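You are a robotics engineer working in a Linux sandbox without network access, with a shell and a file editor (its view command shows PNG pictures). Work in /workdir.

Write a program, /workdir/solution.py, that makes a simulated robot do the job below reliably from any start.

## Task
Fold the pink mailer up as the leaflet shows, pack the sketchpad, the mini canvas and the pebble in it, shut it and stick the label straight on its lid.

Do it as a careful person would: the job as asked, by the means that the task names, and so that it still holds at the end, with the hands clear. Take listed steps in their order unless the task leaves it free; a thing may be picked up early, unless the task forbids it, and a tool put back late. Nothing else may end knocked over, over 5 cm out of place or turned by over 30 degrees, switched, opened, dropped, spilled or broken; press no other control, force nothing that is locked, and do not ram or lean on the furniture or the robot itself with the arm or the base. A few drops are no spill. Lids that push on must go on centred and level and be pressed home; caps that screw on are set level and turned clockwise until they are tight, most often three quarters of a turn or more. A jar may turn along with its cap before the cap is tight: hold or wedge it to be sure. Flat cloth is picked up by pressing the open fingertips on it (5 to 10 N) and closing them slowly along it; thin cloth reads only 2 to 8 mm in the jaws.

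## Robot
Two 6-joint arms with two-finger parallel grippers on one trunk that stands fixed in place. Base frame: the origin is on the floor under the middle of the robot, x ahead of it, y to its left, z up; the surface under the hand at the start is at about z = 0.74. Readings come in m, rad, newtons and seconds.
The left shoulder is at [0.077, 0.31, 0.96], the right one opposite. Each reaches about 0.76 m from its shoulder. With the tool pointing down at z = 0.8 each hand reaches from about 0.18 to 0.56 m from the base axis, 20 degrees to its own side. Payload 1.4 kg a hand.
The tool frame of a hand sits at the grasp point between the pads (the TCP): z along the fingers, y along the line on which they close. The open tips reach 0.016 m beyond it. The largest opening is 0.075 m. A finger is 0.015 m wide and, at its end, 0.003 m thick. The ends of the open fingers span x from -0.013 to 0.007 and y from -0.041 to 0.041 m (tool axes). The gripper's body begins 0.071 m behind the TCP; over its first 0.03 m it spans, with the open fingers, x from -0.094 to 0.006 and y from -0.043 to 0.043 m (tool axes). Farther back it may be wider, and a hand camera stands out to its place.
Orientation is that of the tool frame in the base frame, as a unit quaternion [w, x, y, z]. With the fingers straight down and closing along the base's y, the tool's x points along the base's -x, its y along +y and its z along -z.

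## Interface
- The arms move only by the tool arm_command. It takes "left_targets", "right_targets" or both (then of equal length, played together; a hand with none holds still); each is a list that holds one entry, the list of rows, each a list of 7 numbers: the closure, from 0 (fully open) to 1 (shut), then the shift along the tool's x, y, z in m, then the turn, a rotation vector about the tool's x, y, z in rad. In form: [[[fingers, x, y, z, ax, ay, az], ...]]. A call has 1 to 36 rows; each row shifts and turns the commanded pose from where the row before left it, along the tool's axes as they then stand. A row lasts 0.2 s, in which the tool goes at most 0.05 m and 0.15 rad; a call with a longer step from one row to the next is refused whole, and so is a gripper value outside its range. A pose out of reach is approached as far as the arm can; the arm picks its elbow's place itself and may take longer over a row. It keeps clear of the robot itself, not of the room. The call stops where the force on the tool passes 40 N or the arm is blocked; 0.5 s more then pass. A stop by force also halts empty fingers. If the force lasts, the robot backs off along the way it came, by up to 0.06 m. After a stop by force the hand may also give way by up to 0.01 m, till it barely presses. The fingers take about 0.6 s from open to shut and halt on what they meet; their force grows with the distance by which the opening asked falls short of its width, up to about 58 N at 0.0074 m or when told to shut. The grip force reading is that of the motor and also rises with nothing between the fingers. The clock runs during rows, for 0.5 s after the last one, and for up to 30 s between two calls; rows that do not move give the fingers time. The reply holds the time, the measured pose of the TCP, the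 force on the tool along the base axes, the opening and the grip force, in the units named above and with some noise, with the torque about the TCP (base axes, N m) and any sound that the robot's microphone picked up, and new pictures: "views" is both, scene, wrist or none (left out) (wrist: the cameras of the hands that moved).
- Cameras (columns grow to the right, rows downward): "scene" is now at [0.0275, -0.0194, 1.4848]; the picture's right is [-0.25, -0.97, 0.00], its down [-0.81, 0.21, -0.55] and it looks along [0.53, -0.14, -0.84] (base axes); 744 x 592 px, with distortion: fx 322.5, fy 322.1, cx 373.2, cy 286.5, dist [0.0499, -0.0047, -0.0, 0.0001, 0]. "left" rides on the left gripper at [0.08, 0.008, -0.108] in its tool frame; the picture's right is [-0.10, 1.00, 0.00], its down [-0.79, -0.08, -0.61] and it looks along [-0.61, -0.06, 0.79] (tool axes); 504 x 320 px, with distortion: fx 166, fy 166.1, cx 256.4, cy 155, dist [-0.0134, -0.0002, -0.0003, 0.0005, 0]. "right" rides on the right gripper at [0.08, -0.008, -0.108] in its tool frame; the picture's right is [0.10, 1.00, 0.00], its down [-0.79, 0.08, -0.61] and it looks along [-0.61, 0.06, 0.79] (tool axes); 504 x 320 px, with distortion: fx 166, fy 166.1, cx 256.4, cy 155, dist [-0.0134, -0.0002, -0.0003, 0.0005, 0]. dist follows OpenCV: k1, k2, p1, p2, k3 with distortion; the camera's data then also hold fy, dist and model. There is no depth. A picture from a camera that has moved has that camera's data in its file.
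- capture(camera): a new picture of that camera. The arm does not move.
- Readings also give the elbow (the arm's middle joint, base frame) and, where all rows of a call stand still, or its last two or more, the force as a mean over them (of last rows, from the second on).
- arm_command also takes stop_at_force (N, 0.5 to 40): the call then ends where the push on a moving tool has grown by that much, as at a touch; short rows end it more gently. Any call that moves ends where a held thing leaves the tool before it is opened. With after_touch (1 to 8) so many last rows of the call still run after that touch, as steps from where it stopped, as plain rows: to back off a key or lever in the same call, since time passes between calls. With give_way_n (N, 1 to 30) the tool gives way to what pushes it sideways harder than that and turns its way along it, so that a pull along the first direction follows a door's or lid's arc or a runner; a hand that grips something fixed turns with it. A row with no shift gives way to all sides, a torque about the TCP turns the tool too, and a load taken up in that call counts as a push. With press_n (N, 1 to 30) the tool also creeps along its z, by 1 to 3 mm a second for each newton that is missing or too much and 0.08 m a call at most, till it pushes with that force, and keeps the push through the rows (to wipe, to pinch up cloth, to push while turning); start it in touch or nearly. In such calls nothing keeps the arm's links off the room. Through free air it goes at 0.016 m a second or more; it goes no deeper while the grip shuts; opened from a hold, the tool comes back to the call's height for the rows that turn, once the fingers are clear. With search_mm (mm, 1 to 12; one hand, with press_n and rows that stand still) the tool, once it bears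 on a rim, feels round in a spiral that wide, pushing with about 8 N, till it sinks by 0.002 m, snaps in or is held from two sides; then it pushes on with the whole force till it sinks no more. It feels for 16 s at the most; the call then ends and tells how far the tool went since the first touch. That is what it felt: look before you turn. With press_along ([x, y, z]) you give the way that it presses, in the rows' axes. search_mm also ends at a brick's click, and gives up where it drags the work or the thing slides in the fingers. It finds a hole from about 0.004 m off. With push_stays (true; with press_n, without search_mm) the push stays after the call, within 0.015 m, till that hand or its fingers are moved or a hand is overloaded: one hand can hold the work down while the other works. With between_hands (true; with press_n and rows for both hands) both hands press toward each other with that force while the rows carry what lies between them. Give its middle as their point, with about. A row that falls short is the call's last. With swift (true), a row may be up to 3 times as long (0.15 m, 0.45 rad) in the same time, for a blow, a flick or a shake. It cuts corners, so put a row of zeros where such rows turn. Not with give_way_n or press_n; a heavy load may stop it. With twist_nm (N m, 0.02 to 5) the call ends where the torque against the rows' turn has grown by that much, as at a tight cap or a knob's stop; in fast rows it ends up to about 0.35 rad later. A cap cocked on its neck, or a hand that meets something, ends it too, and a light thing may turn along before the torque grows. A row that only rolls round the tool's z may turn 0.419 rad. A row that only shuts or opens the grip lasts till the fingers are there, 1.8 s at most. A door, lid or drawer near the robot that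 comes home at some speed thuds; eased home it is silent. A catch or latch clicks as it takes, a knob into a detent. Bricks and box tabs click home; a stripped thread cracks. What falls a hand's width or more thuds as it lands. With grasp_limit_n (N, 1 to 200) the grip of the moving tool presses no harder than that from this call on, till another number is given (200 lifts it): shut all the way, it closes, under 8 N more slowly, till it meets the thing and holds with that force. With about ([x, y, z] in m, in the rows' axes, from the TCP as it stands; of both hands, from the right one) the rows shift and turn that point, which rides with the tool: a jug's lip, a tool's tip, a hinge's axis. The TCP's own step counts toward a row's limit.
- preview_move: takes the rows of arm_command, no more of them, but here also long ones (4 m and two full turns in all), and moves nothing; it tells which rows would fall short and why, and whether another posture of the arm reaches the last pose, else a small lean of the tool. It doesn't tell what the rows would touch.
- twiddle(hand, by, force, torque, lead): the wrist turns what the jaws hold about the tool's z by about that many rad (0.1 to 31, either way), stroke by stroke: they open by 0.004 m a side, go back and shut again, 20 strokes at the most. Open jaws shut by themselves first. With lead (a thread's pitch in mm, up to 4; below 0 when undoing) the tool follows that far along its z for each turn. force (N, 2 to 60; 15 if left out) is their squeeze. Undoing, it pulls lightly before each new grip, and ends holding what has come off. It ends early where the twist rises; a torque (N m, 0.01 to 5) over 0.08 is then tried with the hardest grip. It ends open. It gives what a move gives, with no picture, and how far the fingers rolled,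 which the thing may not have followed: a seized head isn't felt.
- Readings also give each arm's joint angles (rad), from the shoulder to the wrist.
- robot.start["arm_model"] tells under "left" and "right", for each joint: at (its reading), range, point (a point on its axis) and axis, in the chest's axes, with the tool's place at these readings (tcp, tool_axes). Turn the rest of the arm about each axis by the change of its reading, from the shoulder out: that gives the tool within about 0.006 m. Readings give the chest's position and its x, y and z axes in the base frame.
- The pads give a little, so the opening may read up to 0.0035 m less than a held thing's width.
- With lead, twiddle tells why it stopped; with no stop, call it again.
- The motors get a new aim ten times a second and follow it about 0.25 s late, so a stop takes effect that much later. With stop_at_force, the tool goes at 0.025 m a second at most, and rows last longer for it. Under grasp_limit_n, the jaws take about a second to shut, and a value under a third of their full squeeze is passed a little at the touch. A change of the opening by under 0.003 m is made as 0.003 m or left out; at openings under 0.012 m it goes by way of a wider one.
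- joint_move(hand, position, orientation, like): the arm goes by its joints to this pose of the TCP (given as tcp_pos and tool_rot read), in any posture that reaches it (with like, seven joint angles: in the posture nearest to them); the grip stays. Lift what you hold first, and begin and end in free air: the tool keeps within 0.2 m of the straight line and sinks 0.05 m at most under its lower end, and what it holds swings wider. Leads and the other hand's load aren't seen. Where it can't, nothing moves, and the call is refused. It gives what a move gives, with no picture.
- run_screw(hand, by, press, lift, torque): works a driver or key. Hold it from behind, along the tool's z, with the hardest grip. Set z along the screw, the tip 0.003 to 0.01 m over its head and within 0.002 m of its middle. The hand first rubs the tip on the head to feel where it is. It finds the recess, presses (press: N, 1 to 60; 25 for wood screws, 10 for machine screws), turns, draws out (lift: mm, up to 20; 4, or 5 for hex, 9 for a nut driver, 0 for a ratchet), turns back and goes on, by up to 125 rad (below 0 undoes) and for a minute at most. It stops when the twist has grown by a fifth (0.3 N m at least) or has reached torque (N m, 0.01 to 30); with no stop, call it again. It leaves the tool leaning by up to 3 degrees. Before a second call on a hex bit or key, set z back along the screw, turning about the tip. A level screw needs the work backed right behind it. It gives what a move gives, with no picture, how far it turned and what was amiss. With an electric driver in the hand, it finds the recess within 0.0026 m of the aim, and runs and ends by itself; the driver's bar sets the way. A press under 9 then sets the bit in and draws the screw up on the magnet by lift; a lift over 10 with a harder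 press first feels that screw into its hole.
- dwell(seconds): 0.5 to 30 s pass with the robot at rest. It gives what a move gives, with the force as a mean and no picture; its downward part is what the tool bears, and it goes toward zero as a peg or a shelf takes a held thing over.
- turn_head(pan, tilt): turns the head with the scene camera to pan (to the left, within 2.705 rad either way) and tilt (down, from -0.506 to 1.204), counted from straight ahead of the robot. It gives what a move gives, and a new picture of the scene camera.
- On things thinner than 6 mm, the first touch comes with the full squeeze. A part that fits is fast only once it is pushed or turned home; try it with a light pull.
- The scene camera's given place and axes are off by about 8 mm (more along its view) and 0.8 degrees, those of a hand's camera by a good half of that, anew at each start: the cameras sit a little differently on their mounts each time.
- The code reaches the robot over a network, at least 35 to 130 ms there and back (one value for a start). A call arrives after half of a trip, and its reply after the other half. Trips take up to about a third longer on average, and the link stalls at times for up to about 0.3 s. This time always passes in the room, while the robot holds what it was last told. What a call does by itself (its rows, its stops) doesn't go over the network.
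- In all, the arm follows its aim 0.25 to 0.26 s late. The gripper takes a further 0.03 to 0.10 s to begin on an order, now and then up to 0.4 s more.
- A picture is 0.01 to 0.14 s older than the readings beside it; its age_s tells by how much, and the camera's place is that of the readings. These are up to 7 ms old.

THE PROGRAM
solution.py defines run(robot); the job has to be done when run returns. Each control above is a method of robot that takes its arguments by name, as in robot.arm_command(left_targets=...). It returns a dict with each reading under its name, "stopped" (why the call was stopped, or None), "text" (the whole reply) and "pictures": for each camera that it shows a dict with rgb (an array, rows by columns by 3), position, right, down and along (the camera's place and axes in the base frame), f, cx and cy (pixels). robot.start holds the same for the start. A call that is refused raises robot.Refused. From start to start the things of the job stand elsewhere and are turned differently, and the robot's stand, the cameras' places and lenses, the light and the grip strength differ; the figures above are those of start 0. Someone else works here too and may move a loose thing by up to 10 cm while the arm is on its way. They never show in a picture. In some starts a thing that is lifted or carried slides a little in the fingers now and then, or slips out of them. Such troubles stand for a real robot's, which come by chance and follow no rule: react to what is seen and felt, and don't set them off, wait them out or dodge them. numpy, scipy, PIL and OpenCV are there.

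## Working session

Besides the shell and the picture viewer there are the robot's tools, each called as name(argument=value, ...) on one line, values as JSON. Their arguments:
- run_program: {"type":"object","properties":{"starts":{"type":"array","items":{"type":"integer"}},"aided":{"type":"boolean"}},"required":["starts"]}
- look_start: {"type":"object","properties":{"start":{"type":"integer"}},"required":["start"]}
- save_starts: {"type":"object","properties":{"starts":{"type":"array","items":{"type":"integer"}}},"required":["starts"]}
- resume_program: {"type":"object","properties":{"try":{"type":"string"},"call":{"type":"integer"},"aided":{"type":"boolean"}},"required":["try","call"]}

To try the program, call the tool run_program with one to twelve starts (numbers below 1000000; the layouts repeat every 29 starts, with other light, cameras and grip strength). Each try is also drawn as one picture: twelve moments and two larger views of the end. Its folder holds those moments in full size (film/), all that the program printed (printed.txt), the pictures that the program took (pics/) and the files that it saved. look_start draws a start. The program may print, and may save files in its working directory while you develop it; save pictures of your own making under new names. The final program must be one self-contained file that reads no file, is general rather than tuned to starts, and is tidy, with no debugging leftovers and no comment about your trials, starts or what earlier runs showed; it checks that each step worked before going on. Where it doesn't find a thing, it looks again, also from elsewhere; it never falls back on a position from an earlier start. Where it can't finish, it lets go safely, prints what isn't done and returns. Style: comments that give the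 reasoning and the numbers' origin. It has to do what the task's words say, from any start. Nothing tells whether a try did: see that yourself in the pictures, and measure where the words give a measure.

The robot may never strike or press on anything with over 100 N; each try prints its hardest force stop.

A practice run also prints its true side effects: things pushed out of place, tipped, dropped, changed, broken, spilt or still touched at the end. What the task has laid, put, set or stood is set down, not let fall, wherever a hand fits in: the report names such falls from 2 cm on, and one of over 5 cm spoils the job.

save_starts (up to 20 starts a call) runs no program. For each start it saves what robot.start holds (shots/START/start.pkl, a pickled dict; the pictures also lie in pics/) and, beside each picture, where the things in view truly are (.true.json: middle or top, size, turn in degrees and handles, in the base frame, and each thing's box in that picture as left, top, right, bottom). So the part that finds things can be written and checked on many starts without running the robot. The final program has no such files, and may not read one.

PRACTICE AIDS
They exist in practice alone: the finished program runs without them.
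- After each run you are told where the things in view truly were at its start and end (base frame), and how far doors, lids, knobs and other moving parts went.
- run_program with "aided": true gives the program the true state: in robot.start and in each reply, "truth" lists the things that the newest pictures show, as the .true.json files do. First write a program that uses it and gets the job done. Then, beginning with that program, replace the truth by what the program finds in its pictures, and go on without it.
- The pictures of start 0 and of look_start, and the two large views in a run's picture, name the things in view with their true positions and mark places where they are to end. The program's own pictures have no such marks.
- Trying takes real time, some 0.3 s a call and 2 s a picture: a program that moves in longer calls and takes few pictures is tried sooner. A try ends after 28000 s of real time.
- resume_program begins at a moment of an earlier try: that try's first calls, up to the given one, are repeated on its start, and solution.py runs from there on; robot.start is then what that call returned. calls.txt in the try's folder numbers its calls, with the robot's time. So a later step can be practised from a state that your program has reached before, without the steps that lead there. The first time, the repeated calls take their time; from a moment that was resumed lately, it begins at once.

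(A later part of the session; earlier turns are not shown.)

View /workdir/m1.png

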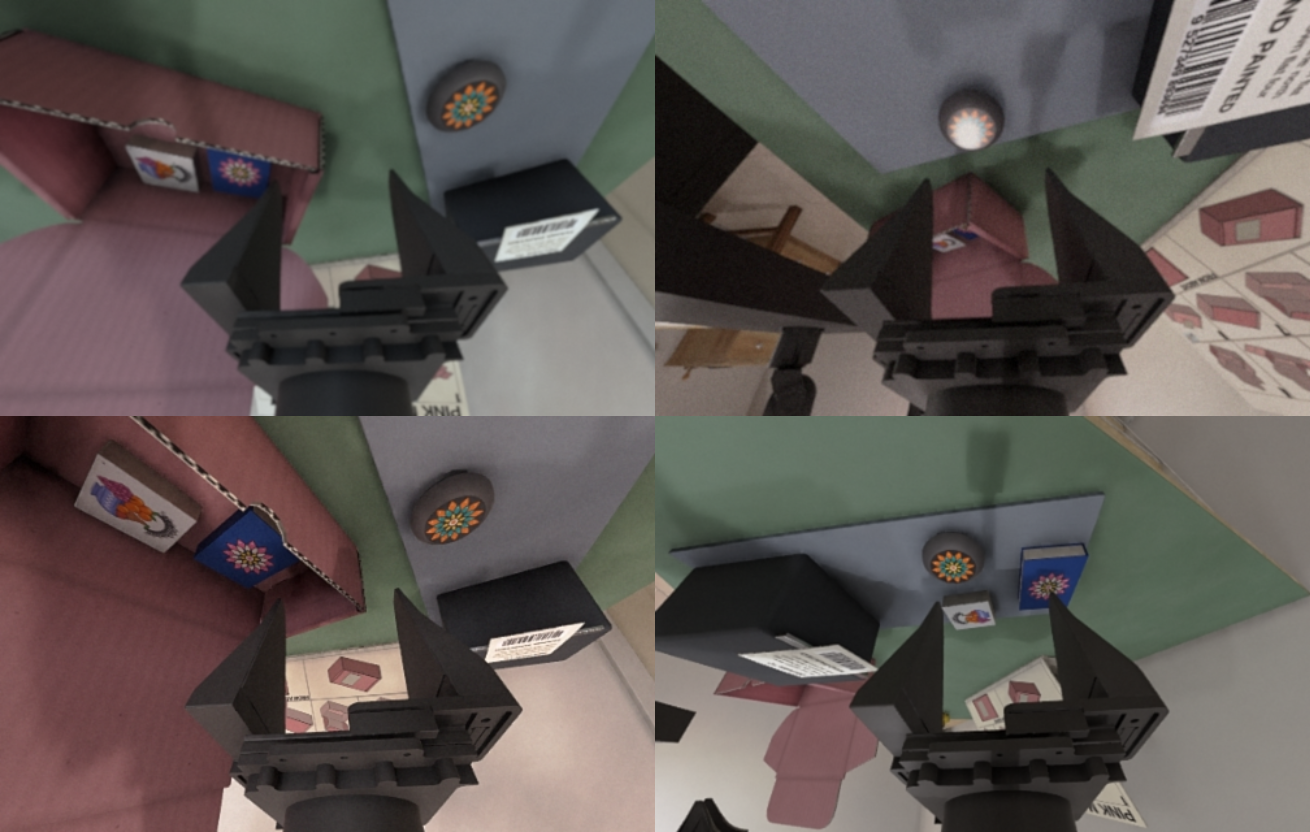

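```bash
cd /workdir; ls; wc -l src/*.py
```

```text
__pycache__
an1.py
an2.py
an3.py
an4.py
an5.py
an6.py
an7.py
an8.py
an9.py
avg.npy
cams.pkl
chart.png
coll.pkl
d.sh
dry
dry.py
dryall.sh
e.py
ed.py
errs.pkl
exp.py
exp_030.py
exp_051.py
f10.py
f11.py
f2.py
f3.py
f4.py
f5.py
f6.py
f7.py
f8.py
f9.py
feas.py
fits.pkl
gen_prev.py
lab.py
last.py
lg.sh
log.txt
look167.jpg
look175.jpg
look178.jpg
look187.jpg
look189.jpg
look198.jpg
look200.jpg
look205.jpg
look216.jpg
look235.jpg
m1.png
m2.png
marks.pkl
mk.py
montage.py
pics
prev.pkl
prev_data.py
rec.pkl
runs
shots
solution.py
src
src_050
src_064
src_067
src_068
src_072
src_077
start0
t1.py
t10.py
t11.py
t12.py
t13.py
t14.py
t15.py
t2.py
t3.py
t4.py
t5.py
t6.py
t7.py
t8.py
t9.py
topview.py
trace.pkl
vis.py
   238 src/desk.py
   118 src/dev.py
   415 src/fold.py
   166 src/kin.py
   152 src/label.py
   102 src/main.py
   133 src/model.py
   450 src/motion.py
   156 src/pack.py
   192 src/place.py
   207 src/shut.py
   337 src/sight.py
  2666 total
```

```bash
cd /workdir; cat src/fold.py
```

```text
# ------------------------------------------------------------------------------------------- creasing the flat blank
#
# Every crease springs back, so each flap is first bent well past the angle at which it is needed. Flat card offers
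# nothing to grip: a hand stands astride the crease, one fingertip pressing the panel beside it and the other on the
# table beyond the flap, closes till it holds the flap by its edge, and rolls over the first fingertip.

EAR_LENGTH, INNER_LENGTH = .0557, .062


def astride(G, s, X, Y, pitch):
    """Makes waypoints for a hand astride the crease at (s X, Y): the inner fingertip u beyond it, the hand leaning inwards.

    The push acts at the inner fingertip, or with share 0 between the two.
    """
    def W(u, lean, gap, up=0, force=0, share=1, **pace):
        # A leaning finger touches with a corner, which lifts the middle of its end.
        Z = CARD + .003 * sin(max(lean, 0)) + .008 * abs(sin(pitch)) * cos(lean) + up
        w = way(G.box.frame, [s * (X + u), Y, Z], FRONT, (-s * lean, pitch), (-s, 0, 0), gap, push=downward(force), **pace)
        across = np.array([0, (share - 1) * w.at[1], 0])
        w.tip, w.at = w.tip @ pose(p=across), w.at + across
        return w

    G.need(G.desk.margin(apply(G.box.frame, [s * (X + .07), Y, 0])), .008, .025, "the table's edge")
    return W


def unhand(G, arm, W, lean):
    G.move(arm, W(-.004, lean - 5, OPEN, force=10), W(-.004, 15, OPEN, force=4), W(-.009, 0, OPEN, .008))


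def first_stroke(G, arm, W, size, lean):
    """Lifts a flat flap. The jaws close by position, since friction at the pressed tips would stall a light grip."""
    u = (size - OPEN) / 2 - .001
    G.move(arm, W(u, -4, OPEN, .015), W(u, -4, OPEN, speed=.04), W(u, -4, OPEN, force=16, share=0),
           W(-.004, -4, size + .004, force=18, share=.4, grip=size - .001, speed=.03, wait=2), squeeze=HARD)
    G.move(arm, W(-.003, -3, size + .002, force=20, grip=0, wait=2), squeeze=10)
    held = size if G.rehearsing else arm.opening
    G.move(arm, W(-.003, 8, held, force=20, grip=0, turn=.25), W(-.003, lean, held - .004, force=15, grip=0, turn=.5))
    unhand(G, arm, W, lean)


def lift_flap(G, arm, s, pitch):
    """Bends an inner side wall up a little, so that a finger can get under the side flap later."""
    # Between ears that stand, the gripper's body only fits if the fingers are near the front.
    W = astride(G, s, .1631, -.035 * (max(G.box.angle[ear(t, s)] for t in WALL) > 30), pitch)
    G.jump(arm, W(-.007, 0, OPEN, .075, wait=1))
    look(G, arm, loose={('inner', s): 3})
    G.box.expect({('inner', s): 6}, {('inner', s): 18})
    first_stroke(G, arm, W, INNER_LENGTH, 47)
    G.move(arm, W(-.009, 0, OPEN, .075, wait=1))
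    check(G, arm, .006)


def raise_ear(G, arm, s, t, pitch):
    """Strokes an ear up till it slides between the pads, and then presses it down on its wall.

    Only that leaves it upright. An ear that leans out would come down on the side flap and press its set out.
    """
    name, W = ear(t, s), astride(G, s, .09, t * .085, pitch)

    def over(angle, force, share):
        # The inner fingertip stays on the wall beyond the ear's end, while the outer one pushes the ear 40 mm up.
        u, Z = polar(.04, angle) + polar(.002, angle - 90) + (.059, -CARD / 2)
        return W(-.059, math.degrees(math.atan2(Z, u)), math.hypot(u, Z), force=force, share=share, speed=.08, turn=.45)

    G.jump(arm, W(-.009, 0, OPEN, .075, wait=1))
    look(G, arm, loose={name: 5})
    start = G.box.angle[name]
    G.box.expect({name: 8}, {name: 88}, {name: 70}, {name: 45}, {name: 25})
    if start < 10:
        first_stroke(G, arm, W, EAR_LENGTH, 58)
    elif start < 62:
        G.move(arm, W(-.009, 0, OPEN, .012))
    for stroke in range(0 if start >= 62 else 1 if G.rehearsing else 4):
        G.move(arm, W(-.009, 0, OPEN, speed=.04), W(-.009, 0, OPEN, force=20),
               W(-.009, 0, .008 if stroke else .056, force=20, grip=0, speed=.03, wait=3), squeeze=9)
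        held = .045 if G.rehearsing else arm.opening
        G.move(arm, W(-.009, 0, held, force=20, grip=0), W(-.006 if held > .02 else -.01, 58, max(CARD, held - .006), force=16, grip=0, turn=.55))
        by_its_faces = arm.opening < .01
        unhand(G, arm, W, 58)
        if by_its_faces:
            break
    G.move(arm, W(-.045, 0, OPEN, .012), W(-.059, 8, OPEN, .008), W(-.059, 8, OPEN, speed=.04), W(-.059, 14, OPEN, force=12),
           *[over(angle, 14 + 5 * u, .5 * u) for u, angle in zip(np.linspace(0, 1, 6), np.linspace(92, 170, 6))], squeeze=HARD)
    G.say('flat', arm)  #dev
    G.move(arm, over(150, 12, .2), over(120, 10, 0), W(-.059, 22, OPEN, force=6), W(-.059, 12, OPEN), W(-.048, 0, OPEN, .02),
           W(-.045, 0, OPEN, .075, wait=1))
    check(G, arm, .008)


def flat_jobs(box):
    """What is left to do on the flat blank: (step, its arguments after the arm), the side flaps first."""
    if max(box.angle['front'], box.angle['back']) > 12:
        return []
    flaps = [(lift_flap, (s,)) for s in (1, -1) if box.angle['inner', s] < 11 and not hooked(box, s)]
    return flaps + [(raise_ear, (s, t)) for s in (1, -1) for t in (1, -1) if box.angle[ear(t, s)] < 79]


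def flat_job(G, step, where):
    G.do(step, [(arm, *where, pitch) for arm in G.arms[::-1] for pitch in PITCHES])


def crease_blank(G):
    """Does one of these jobs: where the blank lies, if there is room for it, or else after moving the blank."""
    jobs = flat_jobs(G.box)
    for job in jobs:
        if G.ease_of(flat_job, *job, floor=.6):
            return flat_job(G, *job)
    if max(G.box.angle[ear(t, s)] for t in WALL for s in WALL) > 55:
        return arrange(G, (.41, -.22, -90), lambda G: flat_job(G, *jobs[0]))
    G.do(flat_job, [job for job in jobs if job[0] is raise_ear])


# ------------------------------------------------------------------------------------------------------ the side flaps

def creased(box, s):
    return box.angle['top', s] + box.angle['inner', s] > 42


def hooked(box, s):
    return box.angle['outer', s] > 32 or creased(box, s)


def on_outer(outer, r=.0632, off=0):
    """The point r up an outer wall that is raised by so many degrees, and off it outwards, in the terms of at_side."""
    return [0, CARD / 2] + r * np.array([-cos(outer), sin(outer)]) - off * np.array([sin(outer), cos(outer)])


def hold_base(G, arm, X, Y, lean):
    """Presses the base on the table, after bringing it down if the blank has rocked back onto its lid."""
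    def W(up, base=0, **pace):
        return way(G.box.frame @ pose(rot([-math.radians(base), 0, 0]), [0, .059, 0]), [X, Y - .059, .004 + up], FRONT, lean, gap=0, **pace)

    base = G.box.angle['base']
    G.jump(arm, W(.09, base))
    G.move(arm, *[W(.012, a, speed=.1, turn=.4) for a in np.linspace(base, 0, 1 + round(abs(base) / 12))], W(0, speed=.04),
           W(0, push=downward(16)))
    G.box.bend({'base': 0})
    arm.let_go = lambda: G.move(arm, W(.005), W(.09))


def hook_flap(G, arm, s, pitch):
    """Gets a finger under the side flap's lifted edge and swings the flap up past upright; it then rests at 44 degrees."""
    def W(u, Z, lean, **pace):
        return way(G.box.frame, [s * (.0931 + u), 0, Z + .008 * abs(sin(pitch))], FRONT, (s * lean, pitch), (s, 0, 0), .035, **pace)

    G.jump(arm, W(.15, .075, 40, wait=1))
    look(G, arm, loose={('inner', s): 4, ('outer', s): 3})
    G.box.expect({('outer', s): 7, ('inner', s): 4}, {('outer', s): 43}, {('outer', s): 22})
    arc = [W(*polar(.108, a) + (0, CARD / 2), 40 - a / 8, push=(-2 * s * sin(a), 0, 2 * cos(a)), speed=.1) for a in range(12, 109, 12)]
    G.move(arm, W(.15, .015, 40), W(.145, .008, 40, speed=.05), W(.11, .008, 40, speed=.06), *arc,
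           W(.02, .115, 25, speed=.1), W(.06, .13, 30), W(.11, .14, 35, wait=1))
    check(G, arm)


def crease_top(G, arm, s, pitch, lean):
    """Breaks the crease at the top of an outer wall. It is the stiffer of the two there and would stay straight in the roll.

    The jaws slide down over the inner wall and grip right up to that crease, so that a turn of the hand bends it alone.
    """
    W = at_side(G.box, s, -.03, pitch)

    def V(outer, slope, gap, out=0, force=0, **pace):
        middle, across = on_outer(outer) + out * np.array([-cos(slope), sin(slope)]), polar(gap / 2, 90 - slope)
        return W(middle + across, middle - across, force, share=.5, **pace)

    outer = G.box.angle['outer', s]
    G.jump(arm, V(outer, outer + 12, .045, .09, wait=1))
    look(G, arm, loose={('outer', s): 4, ('inner', s): 4})
    outer = G.box.angle['outer', s]
    G.box.expect({('outer', s): 8, ('top', s): 6, ('inner', s): 6}, {('outer', s): 20, ('top', s): 48, ('inner', s): 16},
                 {('outer', s): 10, ('top', s): 5, ('inner', s): 30})
    G.move(arm, V(outer, outer + 10, .045, .04), V(outer, outer + 8, .036, .012, speed=.08, wait=1))
    G.move(arm, G.trimmed(arm, V(outer, outer + 6, .036, -.001, speed=.04)))
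    G.clasp(arm, 0, 30)
    G.move(arm, *[V(outer + u * (12 - outer), outer + 6 + u * (84 + lean - outer), CARD, -.001 * (1 - u), 5 * u, grip=0, turn=.5)
                  for u in (.25, .5, .75, 1)])
    G.say('bend', arm)  #dev
    G.move(arm, V(24, 108, CARD, force=3, grip=0), V(24, 92, CARD, grip=0, turn=.5), V(24, 92, .035), V(24, 80, .04, .1, wait=1),
           squeeze=HARD)
    check(G, arm, .008)


def hook_left(G):
    G.do(hold_base, [(G.right, X, 0, (lean, pitch)) for X, lean in ((.04, 15), (.065, 30)) for pitch in PITCHES[:4]])
    G.do(hook_flap, [(G.left, -1, pitch) for pitch in PITCHES])
    G.release(G.right)


def crease_side(G, s, arms):
    G.do(crease_top, [(arm, s, pitch, lean) for arm in arms for lean in (32, 26) for pitch in (-8, -15, -22, -30)])


# ------------------------------------------------------------------------------------------- the front and back walls

def raise_wall(G, arm, s, t, first, last, keep):
    """Bends a wall up by its ear in strokes, in each of which the hand's pitch goes from first to last.

    With keep, the hand stays on the ear with the wall upright; else the wall is left resting at about 35 degrees.
    """
    box, name, W = G.box, WALL[t], functools.partial(on_ear, G.box, s, t)
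    loose = {name: 6, ear(t, s): 6}

    def V(angle, *height_and_jaws, **pace):
        return W(angle, first - t * (angle - start), *height_and_jaws, **pace)

    G.jump(arm, W(box.angle[name], -5, .06, True, wait=1))
    look(G, arm, loose=loose)
    G.move(arm, W(box.angle[name], first / 2, .035, True))
    for stroke in range(5):
        start = box.angle[name]
        bend = min(98, start + abs(last - first))
        # The card lags the hand by some 4 degrees, and the lid's weight takes 4 from where the back wall rests.
        rest = max(start, rest_after(bend - 4) - 4 * (t > 0))
        box.expect(loose, {name: rest})
        G.move(arm, V(start, 0, True, speed=.08), V(start, wait=1))
        confirm_grip(G, arm, 'the ear')
        final = keep and bend > 88
        if final:
            # The other hand has kept the blank from rocking between the strokes, and has to be gone before this one.
            G.release(G.other(arm))
            G.park(G.other(arm))
        G.move(arm, *[V(a, push=downward(6), turn=.5) for a in np.linspace(start, bend, 5)[1:]])
        G.say('stroke', arm)  #dev
        if final:
            G.need(bend, 85, 96, 'the strokes are too short')
            box.bend({name: bend - 6})
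            arm.let_go = lambda: G.move(arm, V(bend - 4), V(bend - 4, 0, True), V(bend - 4, .05, True), W(90, -25, .1, True))
            return
        G.move(arm, *[V(a, push=downward(3)) for a in np.linspace(bend, rest + 2, 3)[1:]], V(rest), V(rest, 0, True))
        box.bend({name: rest})
        if not keep and (rest > 33 or stroke == 3):
            G.need(rest, 22, 33, 'the strokes are too short')
            G.move(arm, V(rest, .03, True), W(rest, -5, .06, True, wait=1))
            return check(G, arm, .006)
        sight(G, arm, loose=loose)
    raise Trouble('the back wall does not come upright')


def hold_ear(G, arm, s, pitch):
    """Takes the upright back wall over by its other ear."""
    def W(wall, *height_and_jaws, **pace):
        return on_ear(G.box, s, 1, wall, pitch + 90 - wall, *height_and_jaws, **pace)

    G.jump(arm, W(90, .07, True, wait=1))
    # An ear that leans out may have pressed the side flap down.
    look(G, arm, loose={'front': 3, 'back': 4, ear(1, s): 5, ('outer', s): 5, 'lid': 3}, guesses=[{}, {('outer', s): 5}])
    wall = G.box.angle['back']
    G.move(arm, W(wall, .03, True), W(wall, 0, True, speed=.08), W(wall, wait=1))
    confirm_grip(G, arm, 'the ear')
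    G.move(arm, W(93, push=downward(10)))
    G.box.bend({'back': 89})
    arm.let_go = lambda: G.move(arm, W(91), W(91, 0, True), W(91, .09, True))


def capture(G, arm, s, tilt):
    """Holds both walls upright with one hand, its fingertips on the top edges of the two ears of one side.

    One fingertip presses on the front ear's edge towards the wall's crease, so that it doesn't slip, and drags the front
    wall up; then the other one lands on the back ear.
    """
    box = G.box

    def edge(t, wall):
        out = .024 * cos(box.angle[ear(t, s)]) * np.interp(wall, (70, 92), (1, .4))
        return np.r_[s * (.0905 + out), on_wall(t, wall, .024, .061)]

    def W(a, b, wall=92, **pace):
        # The hand leans away from the other one at first, but not at the end, where its wrist would ride up on the lid.
        return pair(box.frame, a, b, (s, 0, 0), (s * np.interp(wall, (45, 80), (12, tilt)), 0), **pace)

    def V(wall, off=0, force=0, up=0, **pace):
        # The fingertip is 21 degrees ahead of the wall, as seen from the crease.
        radial, onward = np.r_[0, polar(1, 159 - wall)], np.r_[0, polar(1, 69 - wall)]
        p = edge(-1, wall) + off * radial + up * UP
        return W(p, p + np.r_[0, polar(gap, 6)], wall, push=.08 * max(0, wall - start) * onward - force * radial, **pace)

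    gap, start = length(edge(1, 92) - edge(-1, 92)), box.angle['front']
    G.jump(arm, V(start, .012, up=.03, wait=1))
    look(G, arm, loose={'front': 4, 'back': 3, ear(-1, s): 4, ear(1, s): 4})
    start = box.angle['front']
    G.move(arm, V(start, .012), V(start, speed=.04), V(start, force=4, speed=.03), V(start + 15, force=7, speed=.05),
           *[V(wall, force=8, speed=.06) for wall in np.linspace(start + 15, 92, 4)[1:]])
    G.say('one', arm)  #dev
    # A finger that has missed the edge sinks by as much as it was to push, or is held back by the wall.
    if not G.rehearsing and (arm.lag[2] < -.006 or length(arm.lag) > .014) and not FAKE:
        raise Trouble('the finger has slipped off the front ear')
    a, b = edge(-1, 92), edge(1, 92)
    G.move(arm, W(a, b, share=.2, push=(0, 2, -14), turn=.3), W(a, b, share=.5, push=downward(20), grip=gap - .005))
    box.bend({'front': 90, 'back': 90})
    box.expect({})
    arm.let_go = lambda: withdraw(G, arm, OPEN, .08)


def roll_side(G, arm, s, pitch, lean, low_lean):
    """Raises an outer wall, rolls the inner one over the ears, and pushes it down till its tabs click into the base."""
    box, W = G.box, at_side(G.box, s, -.015, pitch)
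    flap = ('outer', s), ('top', s), ('inner', s)

    def inner_tip(p, gap, lean, *push, **pace):
        return W(p, p - polar(gap, lean), *push, **pace)

    def outer_tip(q, gap, lean, *push, **pace):
        return W(q + polar(gap, lean), q, *push, **pace)

    def under(outer, off=0, force=0, **pace):
        # While the wall is flatter than the fingers, their side lifts its upper edge; later their tips push on its face.
        tilt = np.interp(outer, (30, 100), (low_lean, 25))
        normal, reach = min(tilt, 90 - outer), np.interp(outer, (40, 80), (low_lean / 1800, .014))
        inwards, Z = on_outer(outer) + polar(reach, normal - 90) - polar(np.interp(outer, (40, 60), (.008, .004)) + off, normal)
        return inner_tip((inwards, max(Z, .006)), .001, tilt, force, outer - 90, grip=0, **pace)

    def across(Z, gap, force=0, lean=0, inwards=.0034, **pace):
        return outer_tip((inwards, Z) - polar(gap / 2, lean), gap, lean, force, share=.5, **pace)

    def on_ridge(Z, force=0, **pace):
        return across(Z, .003, force, 0 if s in box.locked else 6, .0075, **pace)

    def level():
        return .016 if G.rehearsing else apply(arm.tcp, TIP)[2] - TABLE

    def hear_click():
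        if 'click' in G.heard and s not in box.locked:
            box.locked = (*box.locked, s)
            box.bend({**dict.fromkeys((*flap, ear(-1, s), ear(1, s)), 90), 'front': 88, 'back': 88, 'lid': 0})
            box.expect({'front': 3, 'back': 3, 'lid': 3})
            G.release(G.other(arm))
            G.park(G.other(arm))

    G.heard = ''
    G.jump(arm, inner_tip((-.08, .085), .04, lean - 6, wait=1))
    # The wrist of a hand that holds the walls up may bend the lid back a little.
    look(G, arm, .004, {'front': 4, 'back': 4, 'lid': 5, flap[0]: 6, flap[1]: 4, flap[2]: 6},
         [{**guess, 'lid': lid} for guess in box.guesses for lid in ((0,) if box.locked else (0, -14))])
    if min(box.angle['front'], box.angle['back']) < 76:
        raise Trouble('the walls have fallen back')
    box.expect(dict.fromkeys(flap, 8), *[dict(zip(flap, angles)) for angles in ((49, 55, 58), (49, 56, 34), (90, 73, 106), (45, 50, 15))])
    start = box.angle[flap[0]]
    if start < 38:
        # The shut fingers lift the outer wall from below and bend it past upright, so that it comes to rest half up.
        G.move(arm, inner_tip((-.078, .045), .001, low_lean), under(start, .014, speed=.08), under(start, .004, speed=.04),
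               *[under(outer, force=3, speed=.08) for outer in np.linspace(start, 102, 6)[1:]],
               under(70), under(45, .002), inner_tip((-.06, .05), .001, low_lean))
    if rolled(box.angle, s):
        G.move(arm, across(.095, .034, lean=10), across(.05, .034), across(.018, .034, speed=.08, wait=1))
    else:
        # One finger pushes the outer wall up and the other one the inner wall over; the hand turns upright and goes down.
        G.move(arm, inner_tip((-.043, .075), .044, lean - 2, wait=1), *[
            outer_tip(on_outer(outer, r, off), gap, tilt, *push, speed=.08) for outer, r, off, gap, tilt, *push in (
                (50, .056, .006, .044, lean - 2, 2, 20), (70, .052, .002, .044, 38, 4, 10), (90, .05, .0015, .038, 35, 5, 20),
                (90, .044, .002, .036, 14, 4, 60), (90, .03, .002, .036, 0, 5, 90))],
               outer_tip((-.002, .018), .034, 0, 5, speed=.06, wait=2))
    # The tabs rub over the base on their way to the slots. They only get there if the jaws shut low down and don't push.
    Z = level()
    G.move(arm, outer_tip((-.002, Z), .034, 0))
    if Z < .045:
        G.move(arm, across(Z - .002, SIDE_WALL, grip=0, wait=3), squeeze=HARD)
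    G.say('shut', arm)  #dev
    upright = G.rehearsing or .005 < arm.opening < .0115 or FAKE
    for squeeze in (10, 6):
        if upright and 'click' not in G.heard:
            # Jaws that are eased slide down, and their friction takes the inner wall along.
            Z = level()
            G.move(arm, across(Z, SIDE_WALL, grip=0), across(Z - .005, SIDE_WALL, 20, grip=0, wait=2), squeeze=squeeze)
    Z = level()
    G.move(arm, across(Z, SIDE_WALL, grip=arm.grip), across(Z, .022, wait=1))
    hear_click()
    G.move(arm, across(max(Z, .045), .022), across(.083, .022, lean=10), squeeze=HARD)
    if upright:
        # The tabs catch with the wall's top still 7 degrees short of level, and 20 N on it take them the rest of the way.
        G.move(arm, on_ridge(.078, wait=1))
        G.move(arm, G.trimmed(arm, on_ridge(.069, speed=.04)), on_ridge(.067, 20, wait=2), on_ridge(.07), on_ridge(.09))
        G.heard += 'click' * (G.rehearsing or FAKE)
        hear_click()
    G.move(arm, outer_tip((-.025, .115), .04, 10, share=.5, wait=1))
    if sight(G, arm, .006, box.loose, box.guesses):
        box.expect({})


ROLL_LEANS = (44, 44), (36, 36), (36, 16)   # the last is for where the feeder stands close beside the flap


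def raise_front(G):
    G.do(raise_wall, [(G.right, 1, -1, first, last, False) for first, last in ((-35, 25), (-30, 25), (-25, 25), (-20, 25), (-25, 18))])


def roll_left(G):
    G.do(roll_side, [(G.left, -1, pitch, *leans) for leans in ROLL_LEANS for pitch in (-25, -19, -31)])


def lock_left(G):
    """The walls only stay up once a side is locked, so the right hand keeps them up while the left one rolls its side."""
    left, right = G.arms
    G.do(hold_base, [(left, -.015, -.025, (-12, pitch)) for pitch in (-27, -33)])
    G.do(raise_wall, [(right, 1, 1, first, last, True) for first, last in ((25, -42), (25, -34), (18, -42), (32, -28))])
    G.do(hold_ear, [(left, -1, pitch) for pitch in (-33, -38, -43, -27)])
    G.do(capture, [(right, 1, tilt) for tilt in (3, 6)])
    for wider in (.003, -.003, .003, 0):
        roll_left(G)
        if G.box.locked:
            return
        # Walls that lean in by 2 degrees may catch the inner wall on their top edges.
        G.move(right, Way(right.aim.tip, right.aim.at, right.aim.grip + wider, right.aim.push))
    raise Trouble('the left side has not clicked')


def lock_right(G):
    if not hooked(G.box, 1):
        G.do(hook_flap, [(G.right, 1, pitch) for pitch in (-16, -8, -24, 0)])
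    if hooked(G.box, 1) and not creased(G.box, 1):
        crease_side(G, 1, [G.right])
    if creased(G.box, 1):
        G.do(roll_side, [(G.right, 1, pitch, *leans) for leans in ROLL_LEANS for pitch in (-22, -30, -15)])
```

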